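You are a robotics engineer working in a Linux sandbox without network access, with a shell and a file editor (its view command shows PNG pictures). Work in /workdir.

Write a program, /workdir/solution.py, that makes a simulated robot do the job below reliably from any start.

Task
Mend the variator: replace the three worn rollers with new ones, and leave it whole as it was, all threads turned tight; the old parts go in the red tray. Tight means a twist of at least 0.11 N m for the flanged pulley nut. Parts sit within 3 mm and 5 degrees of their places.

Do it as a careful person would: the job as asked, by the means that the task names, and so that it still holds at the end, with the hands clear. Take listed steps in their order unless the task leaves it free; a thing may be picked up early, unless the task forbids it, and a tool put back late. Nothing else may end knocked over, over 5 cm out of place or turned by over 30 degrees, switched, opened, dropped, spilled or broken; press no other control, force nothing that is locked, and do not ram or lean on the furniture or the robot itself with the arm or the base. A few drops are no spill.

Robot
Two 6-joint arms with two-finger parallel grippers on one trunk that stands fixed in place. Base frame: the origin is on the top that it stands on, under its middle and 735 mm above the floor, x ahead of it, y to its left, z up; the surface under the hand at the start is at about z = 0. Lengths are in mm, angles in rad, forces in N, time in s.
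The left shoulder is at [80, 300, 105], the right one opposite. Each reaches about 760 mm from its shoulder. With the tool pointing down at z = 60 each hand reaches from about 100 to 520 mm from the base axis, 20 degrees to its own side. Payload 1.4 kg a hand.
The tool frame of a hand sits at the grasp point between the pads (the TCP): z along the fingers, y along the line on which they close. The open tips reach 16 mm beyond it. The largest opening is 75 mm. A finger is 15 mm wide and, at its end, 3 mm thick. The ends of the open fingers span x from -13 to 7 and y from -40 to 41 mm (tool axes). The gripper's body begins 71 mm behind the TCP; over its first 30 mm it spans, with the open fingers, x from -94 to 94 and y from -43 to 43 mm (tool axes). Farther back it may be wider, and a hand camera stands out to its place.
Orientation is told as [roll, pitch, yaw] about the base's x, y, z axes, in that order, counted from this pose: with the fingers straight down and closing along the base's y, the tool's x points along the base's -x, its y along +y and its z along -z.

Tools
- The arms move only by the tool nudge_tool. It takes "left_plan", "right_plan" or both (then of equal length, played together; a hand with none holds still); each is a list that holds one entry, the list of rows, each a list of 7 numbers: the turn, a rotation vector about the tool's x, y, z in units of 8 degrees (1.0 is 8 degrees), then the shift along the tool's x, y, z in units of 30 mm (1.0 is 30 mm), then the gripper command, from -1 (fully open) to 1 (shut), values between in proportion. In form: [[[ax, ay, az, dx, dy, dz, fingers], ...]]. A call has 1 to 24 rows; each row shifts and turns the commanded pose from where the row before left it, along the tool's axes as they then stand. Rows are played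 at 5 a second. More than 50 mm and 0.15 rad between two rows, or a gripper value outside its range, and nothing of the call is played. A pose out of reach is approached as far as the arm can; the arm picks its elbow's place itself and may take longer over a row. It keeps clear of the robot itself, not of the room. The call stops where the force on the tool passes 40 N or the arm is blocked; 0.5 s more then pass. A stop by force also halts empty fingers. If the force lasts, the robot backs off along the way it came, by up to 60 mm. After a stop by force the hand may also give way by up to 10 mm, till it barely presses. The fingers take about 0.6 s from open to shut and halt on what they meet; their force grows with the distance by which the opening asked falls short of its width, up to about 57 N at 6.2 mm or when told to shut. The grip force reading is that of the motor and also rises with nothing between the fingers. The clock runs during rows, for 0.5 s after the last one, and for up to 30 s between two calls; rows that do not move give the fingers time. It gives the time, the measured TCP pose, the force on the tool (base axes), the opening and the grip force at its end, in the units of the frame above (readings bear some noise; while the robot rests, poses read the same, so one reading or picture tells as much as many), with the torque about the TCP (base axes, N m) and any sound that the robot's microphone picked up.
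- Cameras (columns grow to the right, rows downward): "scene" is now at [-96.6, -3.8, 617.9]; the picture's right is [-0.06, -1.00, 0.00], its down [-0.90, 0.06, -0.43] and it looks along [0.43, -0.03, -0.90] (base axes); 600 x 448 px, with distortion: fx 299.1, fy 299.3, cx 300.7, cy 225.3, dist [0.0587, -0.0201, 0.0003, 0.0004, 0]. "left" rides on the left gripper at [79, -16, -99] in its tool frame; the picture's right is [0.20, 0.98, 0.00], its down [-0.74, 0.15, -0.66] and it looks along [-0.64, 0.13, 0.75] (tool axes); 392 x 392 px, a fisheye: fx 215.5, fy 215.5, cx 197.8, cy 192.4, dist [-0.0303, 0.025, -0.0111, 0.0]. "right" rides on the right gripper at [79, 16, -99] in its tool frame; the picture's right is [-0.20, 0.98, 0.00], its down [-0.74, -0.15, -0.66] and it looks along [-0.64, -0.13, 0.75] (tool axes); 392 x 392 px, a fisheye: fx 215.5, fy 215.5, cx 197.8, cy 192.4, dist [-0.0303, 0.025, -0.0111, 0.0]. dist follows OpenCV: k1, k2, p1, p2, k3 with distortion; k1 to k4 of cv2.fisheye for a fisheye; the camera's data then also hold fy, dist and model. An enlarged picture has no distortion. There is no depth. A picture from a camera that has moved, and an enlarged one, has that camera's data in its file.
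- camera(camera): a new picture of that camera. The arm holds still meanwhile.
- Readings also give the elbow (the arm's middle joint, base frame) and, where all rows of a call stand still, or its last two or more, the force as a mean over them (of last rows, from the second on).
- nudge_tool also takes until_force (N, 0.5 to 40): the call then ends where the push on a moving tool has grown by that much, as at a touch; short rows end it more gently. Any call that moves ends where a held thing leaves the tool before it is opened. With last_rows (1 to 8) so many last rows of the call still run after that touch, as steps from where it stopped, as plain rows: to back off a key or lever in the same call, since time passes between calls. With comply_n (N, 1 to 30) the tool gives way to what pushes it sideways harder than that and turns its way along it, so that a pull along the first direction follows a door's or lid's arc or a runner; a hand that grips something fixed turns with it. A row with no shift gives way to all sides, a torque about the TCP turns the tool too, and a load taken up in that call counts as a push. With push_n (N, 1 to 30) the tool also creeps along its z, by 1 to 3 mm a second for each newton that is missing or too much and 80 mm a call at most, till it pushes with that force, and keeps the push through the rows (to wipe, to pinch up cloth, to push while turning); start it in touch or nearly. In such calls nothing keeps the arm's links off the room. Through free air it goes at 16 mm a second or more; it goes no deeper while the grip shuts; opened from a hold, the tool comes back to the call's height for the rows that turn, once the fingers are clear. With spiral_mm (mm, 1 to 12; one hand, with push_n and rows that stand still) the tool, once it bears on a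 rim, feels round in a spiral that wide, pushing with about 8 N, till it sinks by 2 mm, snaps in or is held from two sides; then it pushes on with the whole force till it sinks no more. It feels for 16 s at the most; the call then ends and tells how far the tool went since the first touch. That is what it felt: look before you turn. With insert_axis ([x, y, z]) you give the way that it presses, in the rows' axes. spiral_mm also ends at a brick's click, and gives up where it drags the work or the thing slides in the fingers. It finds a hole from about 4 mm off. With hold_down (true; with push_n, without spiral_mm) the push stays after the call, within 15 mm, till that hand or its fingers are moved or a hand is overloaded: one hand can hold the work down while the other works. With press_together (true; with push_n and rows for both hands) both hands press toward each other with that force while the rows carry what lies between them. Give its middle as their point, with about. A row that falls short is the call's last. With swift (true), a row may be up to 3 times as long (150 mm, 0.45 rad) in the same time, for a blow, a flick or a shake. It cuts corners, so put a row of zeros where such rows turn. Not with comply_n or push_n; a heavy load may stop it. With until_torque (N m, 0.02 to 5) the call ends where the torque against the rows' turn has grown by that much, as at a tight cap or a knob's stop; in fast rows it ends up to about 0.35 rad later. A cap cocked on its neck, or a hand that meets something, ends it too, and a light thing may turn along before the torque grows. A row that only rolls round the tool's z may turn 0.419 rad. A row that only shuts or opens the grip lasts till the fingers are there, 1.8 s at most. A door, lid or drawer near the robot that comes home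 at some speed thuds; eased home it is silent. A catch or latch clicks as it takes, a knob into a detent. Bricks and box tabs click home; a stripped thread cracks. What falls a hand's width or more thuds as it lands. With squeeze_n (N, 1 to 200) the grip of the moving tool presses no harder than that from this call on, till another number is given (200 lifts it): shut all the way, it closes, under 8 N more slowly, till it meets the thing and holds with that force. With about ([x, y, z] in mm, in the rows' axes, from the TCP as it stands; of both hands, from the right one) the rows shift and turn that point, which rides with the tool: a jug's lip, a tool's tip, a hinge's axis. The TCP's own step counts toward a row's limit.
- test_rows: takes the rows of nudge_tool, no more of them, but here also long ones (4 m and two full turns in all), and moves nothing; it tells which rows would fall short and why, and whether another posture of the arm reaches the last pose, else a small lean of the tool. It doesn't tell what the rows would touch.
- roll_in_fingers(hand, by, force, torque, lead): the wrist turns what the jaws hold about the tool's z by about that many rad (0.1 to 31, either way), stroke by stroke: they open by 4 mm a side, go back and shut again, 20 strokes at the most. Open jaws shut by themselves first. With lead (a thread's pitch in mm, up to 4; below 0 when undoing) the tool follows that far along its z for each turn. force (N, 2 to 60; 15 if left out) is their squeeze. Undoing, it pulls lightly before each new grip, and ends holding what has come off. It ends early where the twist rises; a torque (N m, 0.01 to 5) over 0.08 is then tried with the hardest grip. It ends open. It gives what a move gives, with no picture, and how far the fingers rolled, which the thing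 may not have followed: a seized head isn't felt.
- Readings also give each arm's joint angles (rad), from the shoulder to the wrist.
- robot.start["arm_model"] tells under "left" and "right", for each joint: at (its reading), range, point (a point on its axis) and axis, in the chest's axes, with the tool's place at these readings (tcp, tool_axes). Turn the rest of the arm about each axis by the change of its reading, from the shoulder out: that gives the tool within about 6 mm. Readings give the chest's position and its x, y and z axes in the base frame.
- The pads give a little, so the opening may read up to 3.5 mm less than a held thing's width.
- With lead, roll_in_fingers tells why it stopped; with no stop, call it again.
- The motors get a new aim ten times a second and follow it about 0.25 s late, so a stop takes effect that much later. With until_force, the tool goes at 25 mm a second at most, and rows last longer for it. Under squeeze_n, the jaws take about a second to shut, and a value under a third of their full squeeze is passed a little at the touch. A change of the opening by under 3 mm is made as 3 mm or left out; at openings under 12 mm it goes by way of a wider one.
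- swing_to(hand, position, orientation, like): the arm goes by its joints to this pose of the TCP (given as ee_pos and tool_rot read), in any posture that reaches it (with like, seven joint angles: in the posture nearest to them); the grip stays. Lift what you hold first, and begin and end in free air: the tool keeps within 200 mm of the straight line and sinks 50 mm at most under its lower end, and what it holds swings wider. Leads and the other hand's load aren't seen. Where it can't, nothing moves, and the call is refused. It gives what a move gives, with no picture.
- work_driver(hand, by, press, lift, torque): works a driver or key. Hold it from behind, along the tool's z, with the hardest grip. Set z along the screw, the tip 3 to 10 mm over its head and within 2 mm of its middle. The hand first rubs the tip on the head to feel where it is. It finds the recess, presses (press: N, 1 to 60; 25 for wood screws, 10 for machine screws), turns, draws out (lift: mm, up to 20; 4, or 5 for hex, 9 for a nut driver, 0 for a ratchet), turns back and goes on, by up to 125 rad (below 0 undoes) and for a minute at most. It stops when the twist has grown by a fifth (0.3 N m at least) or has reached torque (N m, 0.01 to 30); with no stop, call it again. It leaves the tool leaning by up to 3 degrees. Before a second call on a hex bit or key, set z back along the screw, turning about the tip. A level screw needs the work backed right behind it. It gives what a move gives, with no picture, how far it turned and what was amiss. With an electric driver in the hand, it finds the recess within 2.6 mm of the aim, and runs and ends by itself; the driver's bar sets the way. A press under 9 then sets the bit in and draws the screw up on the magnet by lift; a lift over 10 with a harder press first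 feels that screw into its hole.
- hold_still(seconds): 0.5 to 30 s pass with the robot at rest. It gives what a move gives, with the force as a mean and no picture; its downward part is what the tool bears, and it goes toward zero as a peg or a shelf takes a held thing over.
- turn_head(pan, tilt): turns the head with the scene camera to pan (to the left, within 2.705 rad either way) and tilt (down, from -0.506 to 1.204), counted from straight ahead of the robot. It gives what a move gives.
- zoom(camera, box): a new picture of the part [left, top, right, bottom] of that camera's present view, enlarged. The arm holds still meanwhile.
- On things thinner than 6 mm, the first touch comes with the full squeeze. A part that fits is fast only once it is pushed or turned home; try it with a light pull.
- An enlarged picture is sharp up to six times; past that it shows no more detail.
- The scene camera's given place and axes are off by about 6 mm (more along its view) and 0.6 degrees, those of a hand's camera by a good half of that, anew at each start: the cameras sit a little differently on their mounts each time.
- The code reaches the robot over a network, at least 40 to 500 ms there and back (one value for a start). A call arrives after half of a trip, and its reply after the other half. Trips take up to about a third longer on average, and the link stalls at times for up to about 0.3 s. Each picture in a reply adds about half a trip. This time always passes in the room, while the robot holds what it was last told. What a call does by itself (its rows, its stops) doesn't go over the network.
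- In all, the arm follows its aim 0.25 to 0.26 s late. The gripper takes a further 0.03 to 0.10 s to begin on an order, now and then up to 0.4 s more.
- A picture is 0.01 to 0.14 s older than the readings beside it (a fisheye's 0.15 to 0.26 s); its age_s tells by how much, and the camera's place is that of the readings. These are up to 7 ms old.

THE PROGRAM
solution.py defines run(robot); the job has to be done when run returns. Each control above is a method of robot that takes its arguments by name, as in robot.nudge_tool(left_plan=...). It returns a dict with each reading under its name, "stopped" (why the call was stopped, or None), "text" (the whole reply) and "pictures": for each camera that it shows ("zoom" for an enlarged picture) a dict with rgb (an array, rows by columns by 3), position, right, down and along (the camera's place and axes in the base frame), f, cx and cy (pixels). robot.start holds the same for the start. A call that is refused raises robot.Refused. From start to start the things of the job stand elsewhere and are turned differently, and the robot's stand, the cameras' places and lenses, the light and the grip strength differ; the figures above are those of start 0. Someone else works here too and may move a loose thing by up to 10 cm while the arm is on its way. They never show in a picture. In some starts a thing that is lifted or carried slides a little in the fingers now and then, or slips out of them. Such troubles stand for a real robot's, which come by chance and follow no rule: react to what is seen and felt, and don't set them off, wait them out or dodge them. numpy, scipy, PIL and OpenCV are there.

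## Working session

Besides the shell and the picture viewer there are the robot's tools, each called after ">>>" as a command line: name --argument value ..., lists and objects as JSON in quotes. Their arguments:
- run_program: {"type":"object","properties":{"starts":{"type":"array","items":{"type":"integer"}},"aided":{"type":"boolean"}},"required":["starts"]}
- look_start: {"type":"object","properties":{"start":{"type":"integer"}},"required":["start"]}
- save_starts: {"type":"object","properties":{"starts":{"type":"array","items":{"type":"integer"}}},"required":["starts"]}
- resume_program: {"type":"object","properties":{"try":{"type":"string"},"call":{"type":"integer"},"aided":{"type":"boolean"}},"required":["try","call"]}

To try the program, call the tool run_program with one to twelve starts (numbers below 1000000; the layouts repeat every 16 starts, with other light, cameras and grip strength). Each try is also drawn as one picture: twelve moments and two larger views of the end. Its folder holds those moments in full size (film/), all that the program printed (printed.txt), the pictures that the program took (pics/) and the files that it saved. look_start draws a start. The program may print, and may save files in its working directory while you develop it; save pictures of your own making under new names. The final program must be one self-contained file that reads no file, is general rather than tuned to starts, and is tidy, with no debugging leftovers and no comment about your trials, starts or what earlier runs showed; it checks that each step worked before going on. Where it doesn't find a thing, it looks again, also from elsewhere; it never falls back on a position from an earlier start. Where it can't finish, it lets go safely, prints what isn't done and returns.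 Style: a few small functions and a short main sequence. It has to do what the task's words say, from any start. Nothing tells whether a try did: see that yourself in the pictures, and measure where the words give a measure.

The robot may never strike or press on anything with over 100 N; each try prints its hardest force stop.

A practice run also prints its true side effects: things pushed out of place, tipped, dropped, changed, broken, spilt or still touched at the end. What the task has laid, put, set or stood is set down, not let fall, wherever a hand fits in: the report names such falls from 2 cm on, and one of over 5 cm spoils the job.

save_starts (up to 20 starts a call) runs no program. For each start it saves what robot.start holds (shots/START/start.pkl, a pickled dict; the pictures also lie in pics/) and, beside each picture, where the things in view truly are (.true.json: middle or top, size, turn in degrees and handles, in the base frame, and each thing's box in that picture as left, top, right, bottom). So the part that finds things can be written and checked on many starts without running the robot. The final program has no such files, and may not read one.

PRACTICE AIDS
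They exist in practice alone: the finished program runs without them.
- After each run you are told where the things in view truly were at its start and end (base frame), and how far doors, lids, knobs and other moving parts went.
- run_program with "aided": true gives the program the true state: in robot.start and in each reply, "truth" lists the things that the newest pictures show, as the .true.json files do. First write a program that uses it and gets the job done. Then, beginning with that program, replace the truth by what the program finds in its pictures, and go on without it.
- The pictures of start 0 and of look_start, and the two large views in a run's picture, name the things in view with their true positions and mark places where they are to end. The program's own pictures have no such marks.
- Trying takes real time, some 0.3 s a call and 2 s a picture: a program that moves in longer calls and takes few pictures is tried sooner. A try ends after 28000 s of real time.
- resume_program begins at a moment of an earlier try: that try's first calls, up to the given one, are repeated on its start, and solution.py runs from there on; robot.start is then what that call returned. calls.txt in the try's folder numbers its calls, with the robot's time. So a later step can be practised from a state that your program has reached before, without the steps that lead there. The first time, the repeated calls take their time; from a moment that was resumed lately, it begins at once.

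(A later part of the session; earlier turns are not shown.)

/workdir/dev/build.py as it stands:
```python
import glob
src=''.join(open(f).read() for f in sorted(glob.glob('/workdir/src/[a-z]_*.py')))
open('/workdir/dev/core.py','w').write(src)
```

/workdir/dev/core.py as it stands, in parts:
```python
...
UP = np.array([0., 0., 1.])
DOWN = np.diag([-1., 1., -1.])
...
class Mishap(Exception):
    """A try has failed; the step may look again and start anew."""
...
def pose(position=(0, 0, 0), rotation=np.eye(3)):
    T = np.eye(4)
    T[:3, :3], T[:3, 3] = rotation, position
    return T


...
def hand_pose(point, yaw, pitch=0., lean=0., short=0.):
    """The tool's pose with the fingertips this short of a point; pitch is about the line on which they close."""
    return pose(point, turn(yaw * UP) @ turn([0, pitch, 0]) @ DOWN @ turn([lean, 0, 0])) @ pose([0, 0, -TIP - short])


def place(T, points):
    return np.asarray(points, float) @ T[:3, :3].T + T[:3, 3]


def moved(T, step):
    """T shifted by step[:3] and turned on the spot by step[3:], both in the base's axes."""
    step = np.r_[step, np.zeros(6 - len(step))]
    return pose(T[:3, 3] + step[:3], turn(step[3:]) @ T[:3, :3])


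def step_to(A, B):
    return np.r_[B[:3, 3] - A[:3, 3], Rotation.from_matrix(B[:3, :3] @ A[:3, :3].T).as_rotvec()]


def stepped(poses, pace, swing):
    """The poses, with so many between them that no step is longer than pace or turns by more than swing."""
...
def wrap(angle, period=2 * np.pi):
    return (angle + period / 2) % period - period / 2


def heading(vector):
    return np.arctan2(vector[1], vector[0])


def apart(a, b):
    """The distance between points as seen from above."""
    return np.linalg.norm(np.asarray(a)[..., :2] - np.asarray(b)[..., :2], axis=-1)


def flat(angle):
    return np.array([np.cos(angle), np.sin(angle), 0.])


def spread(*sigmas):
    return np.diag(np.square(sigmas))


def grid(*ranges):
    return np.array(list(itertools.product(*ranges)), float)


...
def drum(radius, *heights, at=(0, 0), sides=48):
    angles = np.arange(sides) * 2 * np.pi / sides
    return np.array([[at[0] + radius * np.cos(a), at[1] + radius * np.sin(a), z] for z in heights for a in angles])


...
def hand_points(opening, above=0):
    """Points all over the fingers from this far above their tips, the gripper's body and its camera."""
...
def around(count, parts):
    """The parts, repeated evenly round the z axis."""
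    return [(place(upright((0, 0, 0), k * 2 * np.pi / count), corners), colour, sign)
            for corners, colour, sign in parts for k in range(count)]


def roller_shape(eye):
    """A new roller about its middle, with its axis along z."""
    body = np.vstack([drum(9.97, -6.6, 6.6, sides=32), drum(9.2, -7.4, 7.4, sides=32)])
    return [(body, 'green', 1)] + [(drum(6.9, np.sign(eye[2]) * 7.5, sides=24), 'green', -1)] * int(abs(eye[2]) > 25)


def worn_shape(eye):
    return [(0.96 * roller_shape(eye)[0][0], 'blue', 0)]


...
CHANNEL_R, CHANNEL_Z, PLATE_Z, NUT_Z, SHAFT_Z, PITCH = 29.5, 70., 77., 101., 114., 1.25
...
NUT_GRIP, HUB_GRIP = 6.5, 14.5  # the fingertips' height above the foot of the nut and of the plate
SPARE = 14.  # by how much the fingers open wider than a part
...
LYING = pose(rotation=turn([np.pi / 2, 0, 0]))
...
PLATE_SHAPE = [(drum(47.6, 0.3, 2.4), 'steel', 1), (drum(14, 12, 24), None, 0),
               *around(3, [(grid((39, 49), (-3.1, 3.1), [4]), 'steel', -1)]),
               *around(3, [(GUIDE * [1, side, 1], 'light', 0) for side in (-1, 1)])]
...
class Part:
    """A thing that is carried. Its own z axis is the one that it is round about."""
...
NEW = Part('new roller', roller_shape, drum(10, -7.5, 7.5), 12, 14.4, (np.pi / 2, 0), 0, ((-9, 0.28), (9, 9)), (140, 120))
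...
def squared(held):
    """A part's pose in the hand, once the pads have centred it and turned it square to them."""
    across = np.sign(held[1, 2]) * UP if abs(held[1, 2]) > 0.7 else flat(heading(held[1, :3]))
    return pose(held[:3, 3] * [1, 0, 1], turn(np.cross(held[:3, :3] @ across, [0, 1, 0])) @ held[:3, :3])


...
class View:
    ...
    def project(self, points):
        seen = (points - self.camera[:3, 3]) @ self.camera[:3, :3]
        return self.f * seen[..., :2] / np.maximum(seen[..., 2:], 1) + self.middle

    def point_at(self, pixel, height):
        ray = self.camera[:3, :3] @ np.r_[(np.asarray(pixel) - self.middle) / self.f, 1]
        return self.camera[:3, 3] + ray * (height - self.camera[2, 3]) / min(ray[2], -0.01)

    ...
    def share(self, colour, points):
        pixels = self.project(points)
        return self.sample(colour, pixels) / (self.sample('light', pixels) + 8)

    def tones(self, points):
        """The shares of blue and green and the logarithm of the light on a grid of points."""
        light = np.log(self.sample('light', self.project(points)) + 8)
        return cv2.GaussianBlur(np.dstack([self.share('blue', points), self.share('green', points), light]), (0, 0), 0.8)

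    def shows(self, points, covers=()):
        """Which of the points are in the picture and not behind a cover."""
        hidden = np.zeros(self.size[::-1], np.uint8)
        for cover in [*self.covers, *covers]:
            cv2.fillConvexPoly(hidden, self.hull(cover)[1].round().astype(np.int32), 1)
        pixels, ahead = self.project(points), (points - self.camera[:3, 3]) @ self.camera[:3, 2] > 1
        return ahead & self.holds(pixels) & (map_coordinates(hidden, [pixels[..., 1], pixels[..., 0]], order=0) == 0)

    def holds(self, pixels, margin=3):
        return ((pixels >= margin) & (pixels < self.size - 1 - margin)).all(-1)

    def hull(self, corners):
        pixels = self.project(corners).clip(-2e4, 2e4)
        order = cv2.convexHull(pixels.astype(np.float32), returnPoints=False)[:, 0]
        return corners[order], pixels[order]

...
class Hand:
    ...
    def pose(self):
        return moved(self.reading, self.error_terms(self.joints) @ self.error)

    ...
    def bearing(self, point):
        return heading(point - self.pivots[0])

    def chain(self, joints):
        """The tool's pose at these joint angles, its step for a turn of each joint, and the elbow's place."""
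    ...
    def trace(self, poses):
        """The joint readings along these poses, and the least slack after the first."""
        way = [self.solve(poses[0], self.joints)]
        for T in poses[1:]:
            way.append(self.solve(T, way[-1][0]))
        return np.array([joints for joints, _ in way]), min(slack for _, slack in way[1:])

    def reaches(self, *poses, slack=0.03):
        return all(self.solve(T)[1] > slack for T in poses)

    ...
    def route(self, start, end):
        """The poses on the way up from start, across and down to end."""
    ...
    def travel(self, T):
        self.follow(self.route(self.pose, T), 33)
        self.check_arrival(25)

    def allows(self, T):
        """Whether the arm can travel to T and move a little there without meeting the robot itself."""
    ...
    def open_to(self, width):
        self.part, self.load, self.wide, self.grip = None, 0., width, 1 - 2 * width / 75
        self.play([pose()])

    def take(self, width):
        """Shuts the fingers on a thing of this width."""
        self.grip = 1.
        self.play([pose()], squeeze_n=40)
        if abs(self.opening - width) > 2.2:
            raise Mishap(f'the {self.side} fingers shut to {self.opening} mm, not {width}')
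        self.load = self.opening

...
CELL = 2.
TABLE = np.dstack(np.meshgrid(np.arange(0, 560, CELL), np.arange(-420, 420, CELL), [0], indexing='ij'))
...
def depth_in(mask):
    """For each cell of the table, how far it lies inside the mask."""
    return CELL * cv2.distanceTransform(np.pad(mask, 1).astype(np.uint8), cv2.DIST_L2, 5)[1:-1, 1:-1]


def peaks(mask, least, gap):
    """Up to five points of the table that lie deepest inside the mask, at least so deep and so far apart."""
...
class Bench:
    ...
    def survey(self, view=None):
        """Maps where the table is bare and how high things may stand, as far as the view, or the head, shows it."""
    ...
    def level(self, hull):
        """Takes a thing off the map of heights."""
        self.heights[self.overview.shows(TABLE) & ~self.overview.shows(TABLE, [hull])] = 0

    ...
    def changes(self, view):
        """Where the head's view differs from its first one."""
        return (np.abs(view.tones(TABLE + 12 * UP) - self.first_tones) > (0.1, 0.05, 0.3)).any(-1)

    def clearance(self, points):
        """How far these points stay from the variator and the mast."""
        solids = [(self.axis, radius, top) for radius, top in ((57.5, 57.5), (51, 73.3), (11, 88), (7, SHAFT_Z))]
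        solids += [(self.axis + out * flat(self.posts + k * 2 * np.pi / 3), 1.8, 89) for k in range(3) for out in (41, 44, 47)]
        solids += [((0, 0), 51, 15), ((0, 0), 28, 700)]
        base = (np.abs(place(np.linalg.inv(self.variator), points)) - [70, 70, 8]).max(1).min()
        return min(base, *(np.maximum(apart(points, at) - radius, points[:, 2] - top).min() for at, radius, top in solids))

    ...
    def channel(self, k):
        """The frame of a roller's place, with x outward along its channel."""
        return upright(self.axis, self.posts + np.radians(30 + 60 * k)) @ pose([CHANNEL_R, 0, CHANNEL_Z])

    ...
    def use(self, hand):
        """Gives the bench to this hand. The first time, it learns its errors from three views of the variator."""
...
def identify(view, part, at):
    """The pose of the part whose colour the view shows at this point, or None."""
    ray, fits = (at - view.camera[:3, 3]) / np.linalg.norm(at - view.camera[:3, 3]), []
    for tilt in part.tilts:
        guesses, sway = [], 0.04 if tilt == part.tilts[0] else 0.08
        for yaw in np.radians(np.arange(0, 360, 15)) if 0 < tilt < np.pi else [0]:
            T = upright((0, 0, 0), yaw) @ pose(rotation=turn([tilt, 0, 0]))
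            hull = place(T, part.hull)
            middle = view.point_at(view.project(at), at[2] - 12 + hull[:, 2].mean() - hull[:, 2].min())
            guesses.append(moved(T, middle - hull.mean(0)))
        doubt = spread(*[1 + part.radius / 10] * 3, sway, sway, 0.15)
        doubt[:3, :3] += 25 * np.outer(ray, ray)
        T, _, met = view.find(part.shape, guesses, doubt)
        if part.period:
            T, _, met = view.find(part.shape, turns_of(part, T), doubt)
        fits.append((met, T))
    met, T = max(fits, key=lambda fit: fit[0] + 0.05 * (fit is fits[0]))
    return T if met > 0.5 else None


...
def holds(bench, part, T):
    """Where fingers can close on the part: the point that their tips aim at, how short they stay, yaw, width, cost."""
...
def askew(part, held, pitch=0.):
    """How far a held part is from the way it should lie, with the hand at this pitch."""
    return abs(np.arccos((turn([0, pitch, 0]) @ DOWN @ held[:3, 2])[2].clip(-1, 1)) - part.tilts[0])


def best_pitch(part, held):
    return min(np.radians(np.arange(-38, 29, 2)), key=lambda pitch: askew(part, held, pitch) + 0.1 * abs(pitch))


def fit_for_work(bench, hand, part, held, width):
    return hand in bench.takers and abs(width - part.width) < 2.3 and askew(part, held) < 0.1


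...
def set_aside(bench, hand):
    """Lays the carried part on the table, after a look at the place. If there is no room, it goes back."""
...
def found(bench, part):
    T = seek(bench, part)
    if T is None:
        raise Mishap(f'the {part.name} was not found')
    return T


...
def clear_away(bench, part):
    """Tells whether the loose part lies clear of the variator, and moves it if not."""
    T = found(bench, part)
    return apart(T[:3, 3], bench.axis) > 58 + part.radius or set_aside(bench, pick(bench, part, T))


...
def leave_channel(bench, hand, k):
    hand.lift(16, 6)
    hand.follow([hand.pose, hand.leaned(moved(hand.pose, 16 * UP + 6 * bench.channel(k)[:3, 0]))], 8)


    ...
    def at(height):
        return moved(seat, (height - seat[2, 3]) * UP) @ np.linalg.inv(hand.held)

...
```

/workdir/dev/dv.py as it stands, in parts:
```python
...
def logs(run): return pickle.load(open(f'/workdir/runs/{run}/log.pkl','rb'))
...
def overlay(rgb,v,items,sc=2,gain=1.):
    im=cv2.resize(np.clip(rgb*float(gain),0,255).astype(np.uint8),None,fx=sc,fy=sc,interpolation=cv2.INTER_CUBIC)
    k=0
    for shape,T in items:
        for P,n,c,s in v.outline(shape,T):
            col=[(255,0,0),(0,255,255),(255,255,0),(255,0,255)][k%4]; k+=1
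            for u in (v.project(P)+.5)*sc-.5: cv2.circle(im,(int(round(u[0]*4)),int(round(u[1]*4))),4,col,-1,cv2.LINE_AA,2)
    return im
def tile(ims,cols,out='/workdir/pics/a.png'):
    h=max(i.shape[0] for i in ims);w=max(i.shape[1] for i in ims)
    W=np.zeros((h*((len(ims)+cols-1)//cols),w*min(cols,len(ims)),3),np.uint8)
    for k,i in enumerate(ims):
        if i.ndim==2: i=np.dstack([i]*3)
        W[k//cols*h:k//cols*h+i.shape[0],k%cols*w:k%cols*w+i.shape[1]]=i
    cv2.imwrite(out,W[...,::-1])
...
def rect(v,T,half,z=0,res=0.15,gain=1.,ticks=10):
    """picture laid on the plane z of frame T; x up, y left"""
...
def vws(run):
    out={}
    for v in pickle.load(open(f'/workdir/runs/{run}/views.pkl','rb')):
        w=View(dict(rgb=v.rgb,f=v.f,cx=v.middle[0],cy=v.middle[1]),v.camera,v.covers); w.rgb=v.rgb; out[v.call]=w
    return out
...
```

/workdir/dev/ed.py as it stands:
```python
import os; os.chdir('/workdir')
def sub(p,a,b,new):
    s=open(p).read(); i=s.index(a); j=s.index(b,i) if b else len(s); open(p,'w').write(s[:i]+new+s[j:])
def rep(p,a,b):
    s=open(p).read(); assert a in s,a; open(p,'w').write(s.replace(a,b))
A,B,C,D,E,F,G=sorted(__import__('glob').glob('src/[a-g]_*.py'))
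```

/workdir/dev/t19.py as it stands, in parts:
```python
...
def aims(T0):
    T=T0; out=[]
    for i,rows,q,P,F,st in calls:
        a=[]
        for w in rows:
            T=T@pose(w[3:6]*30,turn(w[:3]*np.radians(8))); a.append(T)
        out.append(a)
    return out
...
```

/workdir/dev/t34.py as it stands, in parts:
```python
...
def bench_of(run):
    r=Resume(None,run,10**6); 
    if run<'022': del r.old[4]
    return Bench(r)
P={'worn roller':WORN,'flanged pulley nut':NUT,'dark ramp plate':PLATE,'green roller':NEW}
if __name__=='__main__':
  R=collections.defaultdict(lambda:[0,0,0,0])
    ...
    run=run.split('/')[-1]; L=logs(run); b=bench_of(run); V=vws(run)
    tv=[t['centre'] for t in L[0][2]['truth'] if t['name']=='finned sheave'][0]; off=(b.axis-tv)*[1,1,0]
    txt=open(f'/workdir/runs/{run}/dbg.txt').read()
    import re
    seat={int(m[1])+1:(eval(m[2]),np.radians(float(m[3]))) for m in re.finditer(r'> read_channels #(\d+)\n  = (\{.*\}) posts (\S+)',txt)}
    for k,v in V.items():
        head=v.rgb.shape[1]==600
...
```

```bash
cd /workdir && cat >> dev/ed.py <<'EOF'
def _where(a):
    hits=[p for p in (A,B,C,D,E,F,G) if a in open(p).read()]
    if len(hits)!=1: print('!!! NOT APPLIED',len(hits),a[:70].replace('\n','|')); return None
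    return hits[0]
def R(a,b):
    "replace text wherever it is"
    if p:=_where(a): rep(p,a,b)
def S(a,b,new):
    "replace from a up to b wherever it is"
    if p:=_where(a): sub(p,a,b,new)
EOF
cat > /tmp/e1.py <<'EOF'
import sys; sys.path.insert(0,'/workdir/dev')
from ed import *
S("def worn_shape(eye):","def nut_shape","""def worn_shape(eye):
    body, *core = roller_shape(eye)
    return [(body[0] * [0.96, 0.96, 1], 'blue', 0)] + [(corners, 'warm', 1) for corners, _, _ in core]


""")
S("NEW = Part(","def squared","""NEW = Part('new roller', roller_shape, drum(10, -7.5, 7.5), 12, 14.4, (np.pi / 2, 0, 0.5, 1.05), 0,
           ((-9, 0.28), (9, 9)), (140, 120))
WORN = Part('worn roller', worn_shape, NEW.hull, 12, 14.4, NEW.tilts, 0, ((0.11, -0.05), (0.36, 0.06)), (140, 120))
NUT = Part('nut', nut_shape, np.vstack([drum(13.6, 0, 2), drum(11, 14)]), 14, 18.3, (0, 0.45, 1.85, 2.7, np.pi), np.pi / 3,
           ((-9, 0.09), (-0.03, 0.42)), (240, 300))
PLATE = Part('ramp plate', PLATE_SHAPE, np.vstack([drum(47.6, 0, 6), drum(14, 24)]), 48, 27.6, (0, 0.22, 0.5, 0.8, 1.1),
             2 * np.pi / 3, ((0.38, -0.03), (0.8, 0.1)), (120, 135))


""")
R("from dataclasses import dataclass\n","from dataclasses import dataclass\nfrom functools import cache\n")
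R("def hand_points(","@cache\ndef hand_points(")
S("    def rows(self, aims):","    def play","""    @staticmethod
    def rows(aims, grip):
        steps = [step_to(np.eye(4), np.linalg.inv(A) @ B) for A, B in itertools.pairwise(aims)]
        return [[*map(float, np.r_[step[3:] / np.radians(8), step[:3] / 30, grip])] for step in steps]

""")
R("rows = self.rows(stepped([*aims, aims[-1]], 48, 0.148))","rows = self.rows(stepped([*aims, aims[-1]], 48, 0.148), self.grip)")
S("    def allows(self, T):","    def open_to","""    def allows(self, T, opening):
        \"\"\"Whether the arm can travel to T and move a little there, opened so wide, without meeting the robot itself.\"\"\"
        if not self.reaches(T, moved(T, 18 * UP)):
            return False
        near = [moved(T, 6 * flat(angle) + up * UP) for up in (16, -3) for angle in np.arange(4) * np.pi / 2]
        way, slack = self.trace(self.route(self.pose, T) + near)
        rows = self.rows([self.chain(joints)[0] for joints in (way[0], *way[1:][-24:])], 1 - 2 * opening / 75)
        return slack > -0.03 and 'every row is in reach' in self.robot.test_rows(**{f'{self.side}_plan': [rows]})

""")
S("        self.posts, self.turn, self.seated =","        self.laid,","""        self.posts, self.turn = 0., 0.  # how the sheave is turned, and how the plate was
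        self.undisturbed, self.seated = set(range(6)), []  # channels whose rollers are in place, and those rollers' poses
""")
R("""            self.level(place(self.variator, np.vstack([drum(100, 0), drum(55, 100)])))
""","""            self.level(place(self.variator, np.vstack([drum(100, 0), drum(55, 100)])))
            for T in self.seated:
                self.heights[apart(TABLE, T[:3, 3]) < 10] = CHANNEL_Z + 10
""")
S("    def spots(self","    def changes","""    def spots(self, part, view, region=True):
        \"\"\"Where the view shows the part's colour in about its size, other than in its place; on the variator first.\"\"\"
        points, hidden = TABLE + 12 * UP, [place(T, 1.2 * NEW.hull) for T in self.seated if part is not PLATE]
        tint = view.tones(points) - self.wood
        mask = ((tint[..., :2] > part.tint[0]) & (tint[..., :2] < part.tint[1])).all(-1)
        if part is PLATE:
            mask &= view.shows(points, [self.axis + drum(58, 30, 75)]) | (tint[..., 2] < 0.1)
        mask = cv2.morphologyEx(mask.astype(np.uint8), cv2.MORPH_CLOSE, np.ones((5, 5))) > 0
        if part is WORN:
            hidden += [place(T, 1.15 * other.hull) for other, T in self.laid.items() if other is not WORN]
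            mask &= depth_in(view.share('red', points) < 0.6) > 9
        mask &= view.shows(points, hidden) & (apart(points, (0, 0)) < 560) & (region | (part is NEW))
        spots = [at + 12 * UP for at in peaks(mask, max(3.9, 0.35 * part.radius), 1.4 * part.radius)]
        raised = [view.point_at(view.project(at), 74 + part.radius / 3) for at in spots]
        return ([at for at in raised if apart(at, self.axis) < 46 + part.radius / 3]
                + [at for at in spots if apart(at, self.axis) > 58])

""")
S("    def clearance(self","    def free_spots","""    def clearance(self, points):
        \"\"\"How far these points stay from the variator, the mast and the arms' feet.\"\"\"
        solids = [(self.axis, radius, top) for radius, top in ((57.5, 57.5), (51, 69), (11, 88), (7, SHAFT_Z))]
        solids += [(self.axis + out * flat(self.posts + k * 2 * np.pi / 3), 1.8, 89) for k in range(3) for out in (41, 44, 47)]
        solids += [((0, 0), 51, 15), ((0, 0), 28, 700)] + [(hand.pivots[0], 40, 140) for hand in self.hands]
        base = (np.abs(place(np.linalg.inv(self.variator), points)) - [70, 70, 8]).max(1).min()
        rim = np.maximum(abs(apart(points, self.axis) - 49) - 2, points[:, 2] - 73.3).min()
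        return min(base, rim, *(np.maximum(apart(points, at) - radius, points[:, 2] - top).min() for at, radius, top in solids))

    def crowding(self, points):
        \"\"\"How deep these points may lie within other things, or within the room that the arms keep round their feet.\"\"\"
        i, j = ((points - TABLE[0, 0])[:, :2] / CELL).round().astype(int).clip(0, np.array(self.bare.shape) - 1).T
        depths = (self.heights[i, j] > 0) * (self.heights[i, j] + 5 - points[:, 2]).clip(0)
        return np.sort(depths)[-8:].mean() + sum(max(0, 75 - apart(points, hand.pivots[0]).min()) for hand in self.hands)

""")
R("doubt[:3, :3] += 25 * np.outer(ray, ray)","doubt[:3, :3] += (3 + part.radius / 6) ** 2 * np.outer(ray, ray)")
S("    near = sorted((spot for spot in bench.spots","    fits = (","""    near = [spot for spot in bench.spots(part, view) if np.linalg.norm(spot - at) < 23 + part.radius]
    near.sort(key=lambda spot: apart(spot, at))
""")
S("def holds(bench","def askew","""def holds(bench, part, T):
    \"\"\"Where fingers can close on the part: the point that their tips aim at, how short they stay, yaw, width, cost.\"\"\"
    along, lies = heading(T[:3, 2]) + np.array([0, np.pi]), abs(T[2, 2]) < 0.7
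    if part is PLATE:
        ahead = heading(T[:3, 0]) - bench.turn + bench.main.bearing(bench.axis)
        yaws = [(ahead + aside + k * part.period, 0.5 * abs(k)) for aside in (-1.4, 1.4) for k in (-1, 0, 1)]
        return [(place(T, HUB_GRIP * UP), 0, yaw, part.width, cost) for yaw, cost in yaws + [(yaw, 0.7) for yaw in along]]
    if part is NUT and T[2, 2] > 0.7:
        return [(place(T, NUT_GRIP * UP), 0, heading(T[:3, 0]) + k * part.period, part.width, 0) for k in range(6)]
    yaws = np.add.outer(along, (0, -0.35, 0.35) if lies else np.arange(6) * np.pi / 6).ravel()
    by_ends = [(T[:3, 3], 1.5, yaw + np.pi / 2, part.width, 0) for yaw in along if lies and part is not NUT]
    return by_ends + [(T[:3, 3], -2, yaw, np.ptp(part.hull[:, 0]) - 0.7, 0) for yaw in yaws]


""")
S("def grips(","    hand.travel(moved(G, 40 * UP))","""def grip_costs(bench, part, T, G, width):
    \"\"\"For each hand, what speaks against gripping the part at T with the hand at G, apart from the things around.\"\"\"
    loose = np.linalg.inv(G) @ T
    held = squared(loose)
    cost = 4 * askew(part, held, best_pitch(part, held)) + 3 * np.linalg.norm(step_to(loose, held)[3:])
    cost += 0.8 * sum(np.linalg.norm(step_to(old, G) / [25, 25, 25, 0.3, 0.3, 0.3]) < 1 for old in bench.tried)
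    for hand in bench.hands:
        twist = abs(wrap(heading(G[:3, 1]) - np.pi / 2 - hand.bearing(T[:3, 3])))
        effort = apart(hand.pivots[0], T[:3, 3]) / 1500 + 0.02 * twist
        yield hand, cost + effort + 1.5 * (not fit_for_work(bench, hand, part, held, width))


def grips(bench, part, T):
    \"\"\"Ways to grip a loose part, the best first: the hand, its pose, the part's width and the fingers' opening.\"\"\"
    bench.level(place(T, 1.3 * part.hull))
    floor, ways = place(T, part.hull)[:, 2].min(), []
    for point, short, yaw, width, extra in holds(bench, part, T):
        for pitch, lean in np.radians(grid((0, 6, -6, 12, -12, 20, -20, 27, -27, -38), (0, 8, -8, 16, -16))):
            costs = list(grip_costs(bench, part, T, hand_pose(point, yaw, pitch, lean, short), width))
            for opening, rise, worse in ((width + SPARE, 0, 0), (width + 9, 0, 0.3), (width + 9, 3, 0.8)):
                G = hand_pose(point, yaw, pitch, lean, short + rise)
                worse += extra + abs(pitch) + 1.5 * abs(lean) + bench.crowding(place(G, hand_points(opening))) / 10
                ways += [(cost + worse, hand, G, width, opening) for hand, cost in costs]
    for _, hand, G, width, opening in sorted(ways, key=lambda way: way[0]):
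        whole, upper = place(G, np.vstack([hand_points(opening), hand_points(width)])), place(G, hand_points(opening, 22))
        if all(min(bench.clearance(at), at[:, 2].min() - floor + 1) > room for at, room in ((upper, 9), (whole, 2))):
            yield hand, G, width, opening


def pick(bench, part, T):
    \"\"\"Picks up the loose part at T and gives the hand that has it.\"\"\"
    for hand, G, width, opening in grips(bench, part, T):
        if hand.reaches(G) and bench.use(hand).allows(G, opening):
            break
    else:
        raise Mishap(f'the {part.name} is out of reach')
    bench.tried.append(G)
    hand.open_to(opening)
""")
R("""    part, pitch, points = hand.part, best_pitch(hand.part, hand.held), hand_points(hand.load + SPARE)
""","""    part, pitch, opening = hand.part, best_pitch(hand.part, hand.held), hand.load + SPARE
""")
S("                hull = place(G @ hand.held, part.hull)","                    yield G","""                hull, points = place(G @ hand.held, part.hull), place(G, hand_points(opening))
                shift = spot - [*hull.mean(0)[:2], min(hull[:, 2].min(), points[:, 2].min() - 2)]
                G, points = moved(G, shift), points + shift
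                if not bench.crowding(points) and bench.clearance(points) > 15 and hand.allows(G, opening):
""")
S("def clear_away","def free_hands","""def clear_away(bench, part):
    \"\"\"Tells whether the loose part lies clear of the variator and covers nothing, and moves it if not.\"\"\"
    T = found(bench, part)
    clear = apart(T[:3, 3], bench.axis) > 58 + part.radius and (part is NUT or T[2, 3] < 5)
    return clear or set_aside(bench, pick(bench, part, T))


""")
R("""Which of the six channels the head sees with a 'new' roller, a 'worn' one or 'none'; None""","""Which channels the head sees with a 'new' or a 'worn' roller in place, or 'none'; None""")
R("""        channels['new' if green > 0.25 else 'worn' if blue < bench.wood[0] + 0.37 else 'none'].append(k)
""","""        kind = 'new' if green > 0.25 else 'worn' if blue < bench.wood[0] + 0.37 else 'none'
        channels[kind if k in bench.undisturbed else 'none'].append(k)
""")
R("bench.seated = [place(bench.channel(k) @ LYING, 1.3 * NEW.hull) for k","bench.seated = [bench.channel(k) @ LYING for k")
S("            cramped = max(0, 165","    for _, G in sorted","""            ways.append((bench.crowding(place(G, upper)) / 10 + abs(pitch) + 0.1 * abs(angle) + 0.1 * rank, G))
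""")
R("> 9 and hand.allows(G):","> 9 and hand.allows(G, hand.load + 12):")
R("""        hand.take(WORN.width)
""","""        bench.undisturbed.discard(k)
        hand.take(WORN.width)
""")
R("""                return leave_channel(bench, hand, ways[hand])""","""                bench.undisturbed.add(ways[hand])
                return leave_channel(bench, hand, ways[hand])""")
EOF
python3 /tmp/e1.py && python3 dev/build.py && cd dev && cat > t38.py <<'EOF'
# offline: head spots + hand identify + grips for the dropped parts of run 023
from t34 import *
import re,time
def setup(run,upto,undist=None):
    b=bench_of(run); V=vws(run); L=logs(run)
    txt=open(f'/workdir/runs/{run}/dbg.txt').read()
    seat=[(int(m[1])+1,eval(m[2]),np.radians(float(m[3]))) for m in re.finditer(r'> read_channels #(\d+)\n  = (\{.*\}) posts (\S+)',txt)]
    seat=[s for s in seat if s[0]<=upto+1]
    if seat:
        c,ch,b.posts=seat[-1]; b.seated=[b.channel(k)@LYING for k in ch['new']+ch['worn'] if undist is None or k in undist]
    tv=np.array([t['centre'] for t in L[0][2]['truth'] if t['name']=='finned sheave'][0]); 
    return b,V,L,(b.axis-tv)*[1,1,0]
def rpy(G): return np.degrees(Rotation.from_matrix(G[:3,:3]@DOWN).as_euler('xyz')).round().tolist()
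if __name__=='__main__':
  ims=[]
  for run,part,hk,ks,und in (('023_start24',WORN,170,(173,178,192),None),('023_start14',WORN,236,(225,),(0,2,4)),('023_start16',NEW,639,(672,),None),('023_start18',PLATE,242,(),None),('023_start20',PLATE,270,(),None),('023_start22',PLATE,474,(),None)):
    b,V,L,off=setup(run,hk,und); v=b.survey(V[hk]); s=b.spots(part,v,b.changes(v))
    print(run,'head spots',[(p-off).round().tolist() for p in s])
    views=[V[min(k for k in V if k>=c)] for c in ks] or [V[max(k for k in V if V[k].rgb.shape[1]==600 and V[k].f>900)]]
    for v in views:
        sp=[p for p in b.spots(part,v) if s and np.linalg.norm(p-s[0])<23+part.radius]; t0=time.time()
        T=identify(v,part,(sp or s)[0]) if s else None
        print('   ',[(p-off).round().tolist() for p in sp],None if T is None else ((T[:3,3]-off).round(1),T[:3,2].round(2)),'%.1fs'%(time.time()-t0))
        ims.append(overlay(v.rgb,v,[(part.shape,T)] if T is not None else [],1,1.2)[:392,-392-(v.rgb.shape[1]-392)//2:][:,:392])
        if T is not None:
            t0=time.time(); b.takers=b.hands
            g=[x for x in itertools.islice((x for x in grips(b,part,T) if x[0].reaches(x[1],moved(x[1],18*UP))),2)]
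            print('      grips',[(h.side[0],round(float(w),1),round(float(o)),rpy(G)) for h,G,w,o in g],'%.1fs'%(time.time()-t0))
  tile(ims,4)
EOF
python3 t38.py 2>&1 | cut -c1-200 | tail -40
```

```text
023_start24 head spots [[248.0, -153.0, 78.0], [81.0, -121.0, 12.0]]
    [[247.0, -153.0, 78.0]] (array([ 253.7, -153.2,   79.1]), array([ 0.37, -0.75,  0.55])) 0.6s
      grips [('l', 14.4, 28, [8.0, 0.0, -154.0]), ('l', 14.4, 28, [16.0, 0.0, -154.0])] 0.8s
    [[248.0, -152.0, 78.0]] (array([ 254.5, -153. ,   78. ]), array([ 0.35, -0.76,  0.55])) 0.6s
      grips [('l', 14.4, 28, [8.0, 0.0, -156.0]), ('l', 14.4, 28, [16.0, 0.0, -156.0])] 0.7s
    [[246.0, -153.0, 78.0]] (array([ 253.7, -153. ,   78.8]), array([ 0.37, -0.75,  0.55])) 0.6s
      grips [('l', 14.4, 28, [8.0, 0.0, -154.0]), ('l', 14.4, 28, [16.0, 0.0, -154.0])] 0.7s
023_start14 head spots []
    [] None 0.0s
023_start16 head spots [[261.0, 25.0, 78.0], [306.0, 29.0, 12.0], [140.0, -119.0, 12.0], [346.0, 93.0, 12.0]]
    [[255.0, 22.0, 78.0]] (array([261.7,  21.1,  75.8]), array([-0.05, -0.48,  0.88])) 0.4s
      grips [('l', 19.3, 28, [-8.0, 27.0, 24.0]), ('l', 19.3, 28, [-8.0, 20.0, 24.0])] 3.4s
023_start18 head spots [[238.0, -58.0, 90.0]]
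    [] None 3.5s
023_start20 head spots [[242.0, -5.0, 90.0]]
    [[242.0, -25.0, 90.0]] None 3.2s
023_start22 head spots [[164.0, -57.0, 12.0]]
    [] None 2.0s
```

View /workdir/pics/a.png

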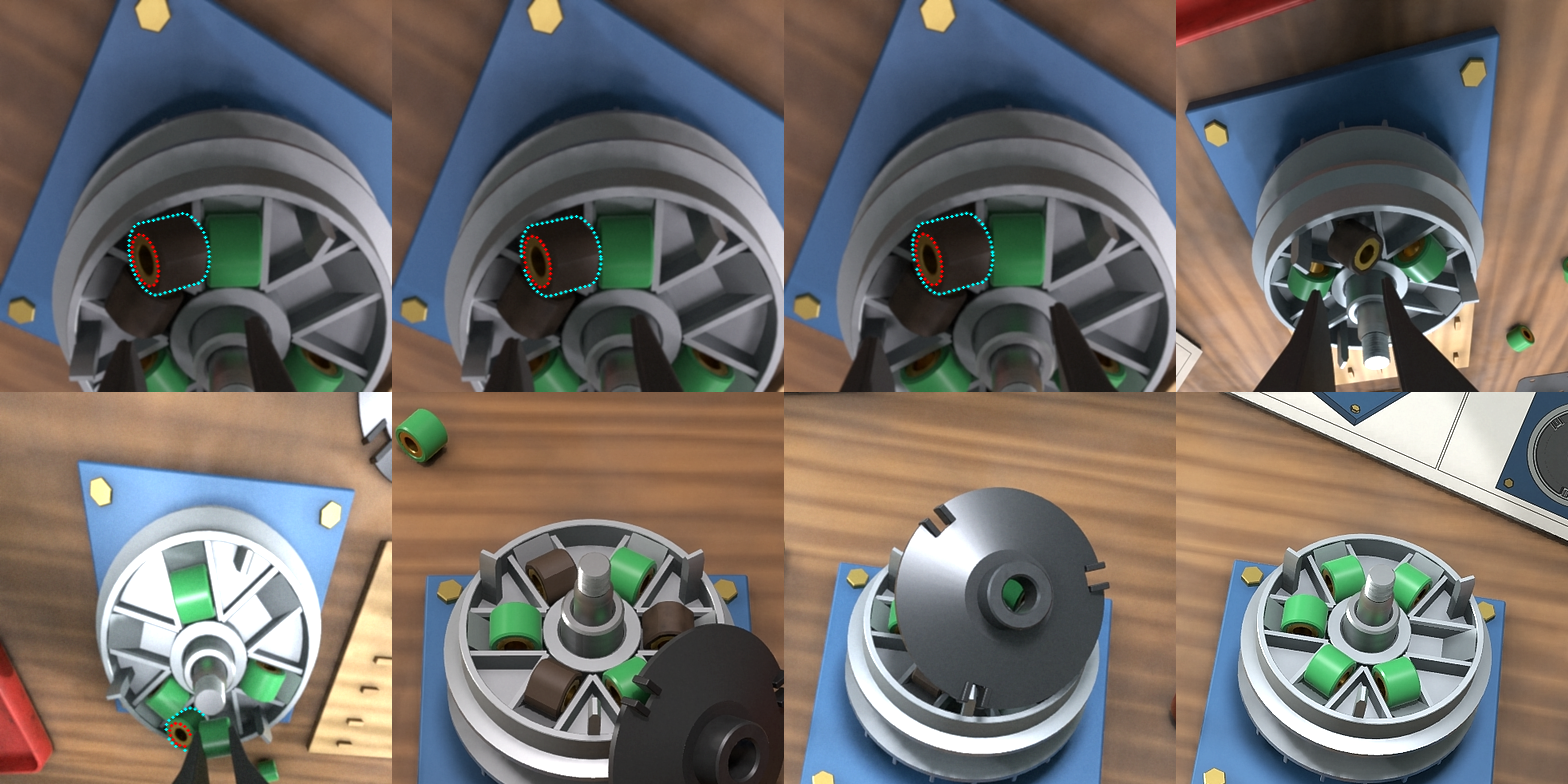

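```bash
cd /workdir/dev && cat > t39.py <<'EOF'
from t38 import *
ims=[]
for run,part,hk,und in (('023_start14',WORN,236,(0,2,4)),('023_start24',WORN,170,None),('023_start18',PLATE,242,None),('023_start20',PLATE,270,None)):
    b,V,L,off=setup(run,hk,und); v=b.survey(V[hk]); P=TABLE+12*UP
    tint=v.tones(P)-b.wood; c=v.point_at(v.project(b.axis+78*UP),12); i,j=((c-TABLE[0,0])[:2]/CELL).astype(int)
    cut=lambda m: cv2.resize(np.ascontiguousarray(m[i-50:i+50,j-50:j+50][::-1,::-1]).astype(np.uint8),None,fx=3,fy=3,interpolation=cv2.INTER_NEAREST)
    m=((tint[...,:2]>part.tint[0])&(tint[...,:2]<part.tint[1])).all(-1)
    ims+=[rect(v,pose(c*[1,1,0]),100,12,2/3,1.2,0),cut(np.dstack([m*255,b.changes(v)*120,v.shows(P,[place(T,1.2*NEW.hull) for T in b.seated])*100])),cut(np.clip(tint[...,0]*300+50,0,255)),cut(np.clip(tint[...,1]*800+128,0,255)),cut(np.clip(tint[...,2]*150+128,0,255))]
tile(ims,5)
EOF
python3 t39.py 2>&1 | tail
```

```text
(no output)
```

View /workdir/pics/a.png

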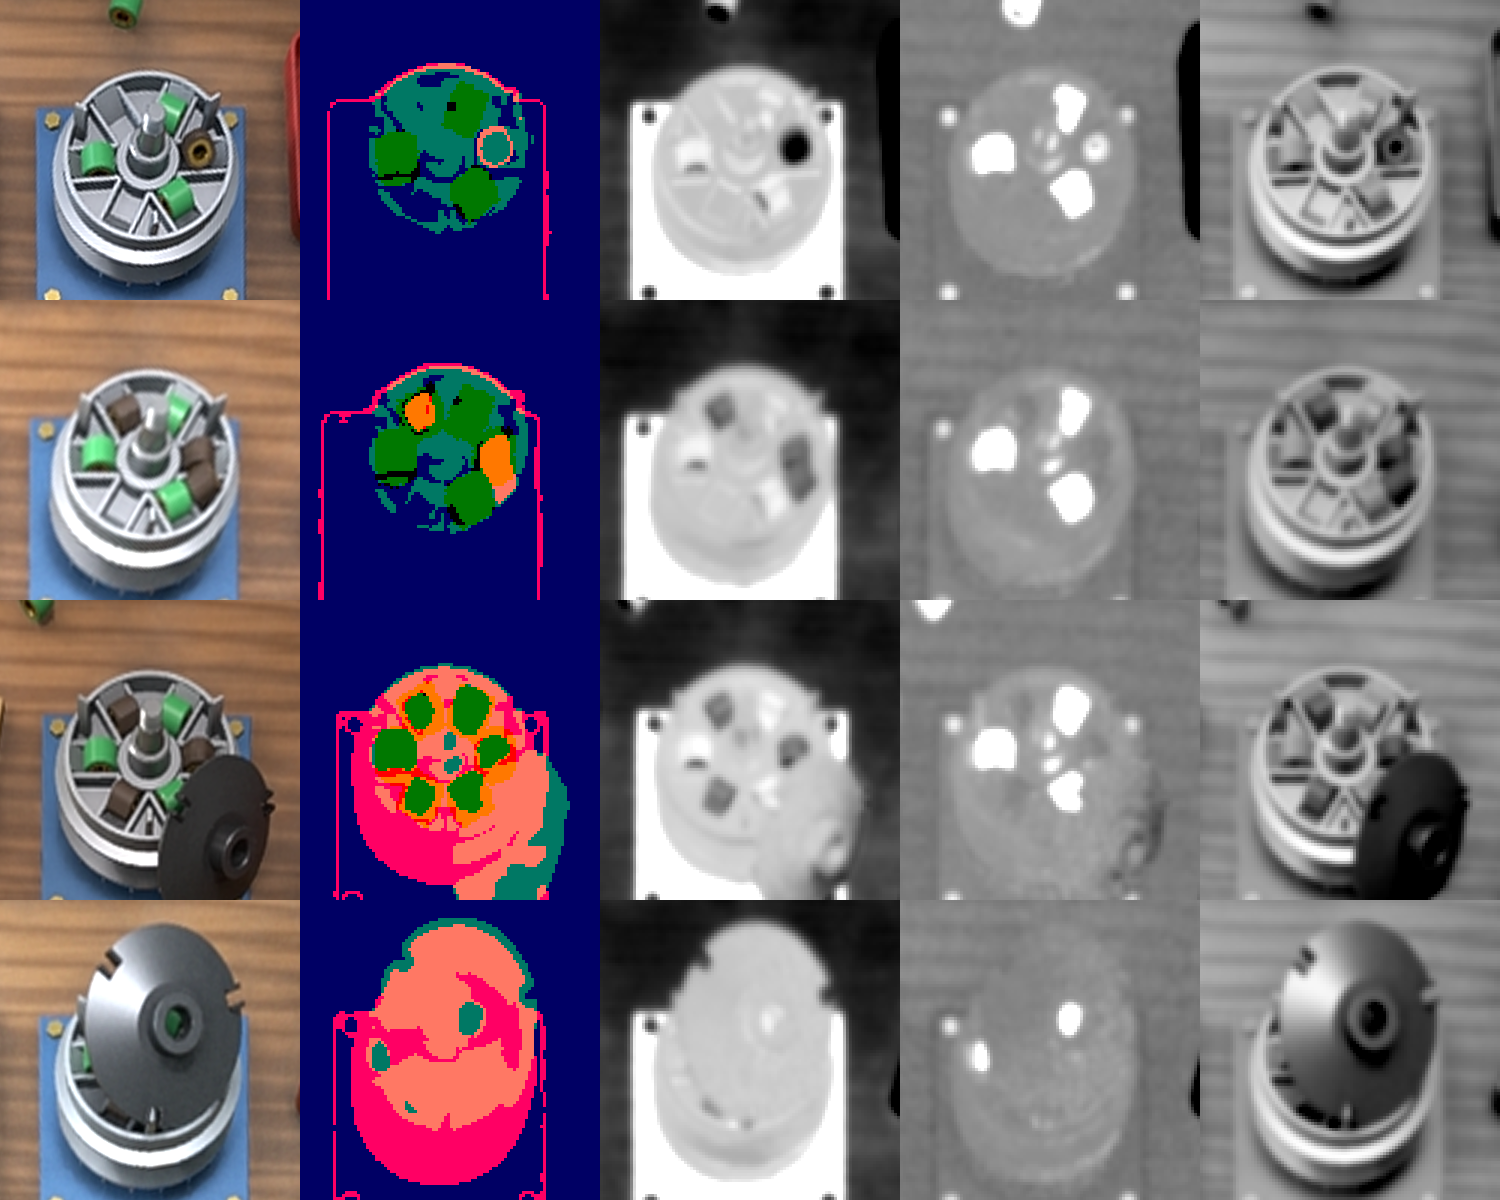

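```bash
cd /workdir && cat > /tmp/e2.py <<'EOF'
import sys; sys.path.insert(0,'/workdir/dev')
from ed import *
R("other than in its place; on the variator first.","other than in its place.")
R("mask = cv2.morphologyEx(mask.astype(np.uint8), cv2.MORPH_CLOSE, np.ones((5, 5))) > 0","mask = depth_in(depth_in(~mask) < 10 - 4 * (part is NEW)) > 9 - 4 * (part is NEW)") if 0 else 0
R("cv2.MORPH_CLOSE, np.ones((5, 5))) > 0","cv2.MORPH_CLOSE, np.ones([5 if part is NEW else 9] * 2)) > 0")
S("        raised = [view.point_at(view.project(at), 74","    def clearance","""        raised = [view.point_at(view.project(at), 74 + part.radius / 3) for at in spots]
        on_top = [at for at in raised if apart(at, self.axis) < 46 + part.radius / 3]
        on_table = [at for at in spots if apart(at, self.axis) > 70 - part.radius]
        return on_table + on_top if part is PLATE else on_top + on_table

    def changes(self, view):
        \"\"\"Where the head's view shows the variator's top or differs from its first one.\"\"\"
        differs = (np.abs(view.tones(TABLE + 12 * UP) - self.first_tones) > (0.1, 0.05, 0.3)).any(-1)
        return differs | (view.shows(TABLE + 12 * UP) & ~view.shows(TABLE + 12 * UP, [self.axis + drum(48, 70, 85)]))

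""")
R("doubt = spread(*[1 + part.radius / 10] * 3, sway, sway, 0.15)","doubt = spread(*[part.radius / 5] * 3, sway, sway, 0.15)")
R("""    cost = 4 * askew(part, held, best_pitch(part, held)) + 3 * np.linalg.norm(step_to(loose, held)[3:])
""","""    squaring = np.linalg.norm(step_to(loose, held)[3:])
    cost = 4 * askew(part, held, best_pitch(part, held)) + squaring + 10 * squaring ** 2
""")
EOF
python3 /tmp/e2.py && python3 dev/build.py && cd dev && python3 t38.py 2>&1 | cut -c1-200 | tail -40
```

```text
023_start24 head spots [[314.0, -98.0, 78.0], [271.0, -165.0, 78.0], [250.0, -155.0, 78.0], [365.0, -105.0, 12.0], [317.0, -181.0, 12.0], [81.0, -121.0, 12.0]]
    [] None 0.2s
    [] None 0.3s
    [] None 0.3s
023_start14 head spots []
    [] None 0.0s
023_start16 head spots [[261.0, 25.0, 78.0], [306.0, 29.0, 12.0], [140.0, -119.0, 12.0], [346.0, 93.0, 12.0]]
    [[255.0, 22.0, 78.0]] (array([262.8,  21. ,  74.5]), array([-0.09, -0.48,  0.87])) 0.4s
      grips [('l', 19.3, 28, [0.0, 0.0, 19.0]), ('r', 19.3, 28, [0.0, 0.0, 19.0])] 5.0s
023_start18 head spots [[294.0, -68.0, 12.0], [344.0, -10.0, 12.0], [245.0, -59.0, 90.0], [289.0, -9.0, 90.0]]
    [[254.0, -36.0, 12.0], [316.0, -66.0, 12.0]] (array([248.7, -62. ,  30.2]), array([-0.11,  0.74,  0.67])) 3.3s
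      grips [] 4.4s
023_start20 head spots [[307.0, -40.0, 12.0], [375.0, -46.0, 12.0], [256.0, -33.0, 90.0], [315.0, -39.0, 90.0]]
    [[291.0, -38.0, 12.0], [357.0, -52.0, 12.0]] None 2.9s
023_start22 head spots [[164.0, -83.0, 12.0]]
    [] None 2.0s
```

View /workdir/pics/a.png

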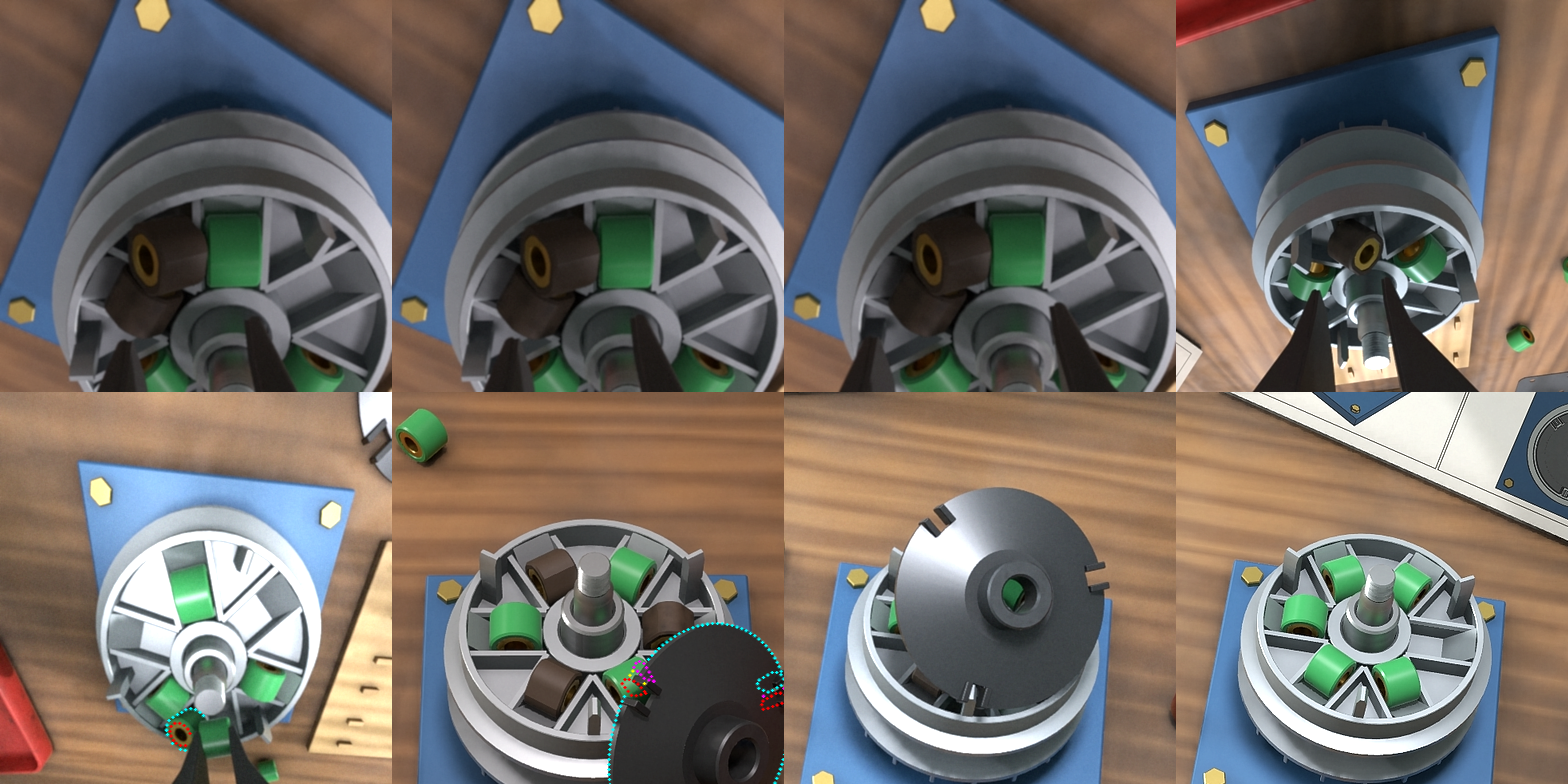

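```bash
cd /workdir && cat > /tmp/e3.py <<'EOF'
import sys; sys.path.insert(0,'/workdir/dev')
from ed import *
S("        tint = view.tones(points) - self.wood","        mask &= view.shows(points, hidden)","""        tint, light = np.split(view.tones(points) - self.wood, [2], -1)
        mask, brass = (((tint > low) & (tint < high)).all(-1) for low, high in (part.tint, NUT.tint))
        if part is PLATE:
            mask &= view.shows(points, [self.axis + drum(58, 30, 75)]) | (light[..., 0] < 0.1)
        if part is WORN:
            hidden += [place(T, 1.15 * other.hull) for other, T in self.laid.items() if other is not WORN]
            mask = (mask | brass & (depth_in(~mask) < 9)) & (depth_in(view.share('red', points) < 0.6) > 9)
        mask = cv2.morphologyEx(mask.astype(np.uint8), cv2.MORPH_CLOSE, np.ones((5, 5))) > 0
""")
R("(drum(14, 12, 24), None, 0),","(drum(14, 12, 24), None, 0), (drum(7.5, 22.8), 'light', 0),")
EOF
python3 /tmp/e3.py && python3 dev/build.py && cd dev && python3 - <<'EOF'
import re
s=open('t38.py').read()
s=s.replace("""        sp=[p for p in b.spots(part,v) if s and np.linalg.norm(p-s[0])<23+part.radius]; t0=time.time()
        T=identify(v,part,(sp or s)[0]) if s else None
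""","""        T=None; t0=time.time(); sp=[]
        for at in s:
            sp=[p for p in b.spots(part,v) if np.linalg.norm(p-at)<23+part.radius]
            T=next((T for T in (identify(v,part,p) for p in [*sp[:2],at]) if T is not None),None)
            if T is not None: break
""")
open('t38.py','w').write(s)
EOF
python3 t38.py 2>&1 | cut -c1-200 | tail -40
cat > t40.py <<'EOF'
# look at the hub in normal hand views
from t38 import *
ims=[]
for run in ('022_start11','022_start5','022_start3','021_start10'):
    V=vws(run); txt=open(f'/workdir/runs/{run}/dbg.txt').read()
    for m in list(re.finditer(r'identify ramp plate #(\d+) at \[(.*?)\] ->',txt))[-1:]:
        v=V[int(m[1])]; T=identify(v,PLATE,np.array(m[2].split(),float))
        u=v.project(place(T,20*UP)).astype(int); im=overlay(v.rgb,v,[([(drum(14,24),'light',0),(drum(7.5,22.8),'light',0)],T)],4,1.6); a=np.clip(u*4-196,0,1176); ims.append(im[a[1]:a[1]+392,a[0]:a[0]+392])
tile(ims,4,'/workdir/pics/b.png')
EOF
python3 t40.py; python3 -c "
import cv2,numpy as np
a=cv2.imread('/workdir/pics/a.png');b=cv2.imread('/workdir/pics/b.png');cv2.imwrite('/workdir/pics/a.png',np.vstack([a,b]))"
```

```text
023_start24 head spots [[248.0, -153.0, 78.0], [81.0, -121.0, 12.0]]
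    [[247.0, -153.0, 78.0]] (array([ 254. , -153.1,   78.7]), array([ 0.36, -0.75,  0.55])) 0.6s
      grips [('l', 14.4, 28, [16.0, 0.0, -155.0]), ('l', 14.4, 28, [16.0, 6.0, -155.0])] 0.9s
    [[248.0, -152.0, 78.0]] (array([ 254.4, -153.1,   78.1]), array([ 0.35, -0.76,  0.55])) 0.7s
      grips [('l', 14.4, 28, [16.0, 0.0, -155.0]), ('l', 14.4, 28, [16.0, 6.0, -155.0])] 0.8s
    [[246.0, -153.0, 78.0]] (array([ 253.7, -153. ,   78.6]), array([ 0.36, -0.75,  0.55])) 0.6s
      grips [('l', 14.4, 28, [16.0, 0.0, -154.0]), ('l', 14.4, 28, [16.0, -6.0, -154.0])] 0.9s
023_start14 head spots []
    [] None 0.0s
023_start16 head spots [[261.0, 25.0, 78.0], [306.0, 29.0, 12.0], [140.0, -119.0, 12.0], [346.0, 93.0, 12.0]]
    [[255.0, 22.0, 78.0]] (array([262.8,  21. ,  74.5]), array([-0.09, -0.48,  0.87])) 0.5s
      grips [('l', 19.3, 28, [0.0, 0.0, 19.0]), ('r', 19.3, 28, [0.0, 0.0, 19.0])] 5.1s
023_start18 head spots [[288.0, -68.0, 12.0], [240.0, -59.0, 90.0]]
    [] None 11.5s
023_start20 head spots [[369.0, -50.0, 12.0], [247.0, -18.0, 90.0], [310.0, -42.0, 90.0]]
    [[242.0, -25.0, 90.0], [310.0, -44.0, 90.0]] (array([269. , -26.6, 103.8]), array([-0.43, -0.31,  0.85])) 13.3s
      grips [('r', 27.6, 42, [-16.0, -27.0, 70.0]), ('r', 27.6, 42, [0.0, -27.0, 30.0])] 0.7s
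023_start22 head spots [[164.0, -57.0, 12.0]]
    [] None 2.1s
```

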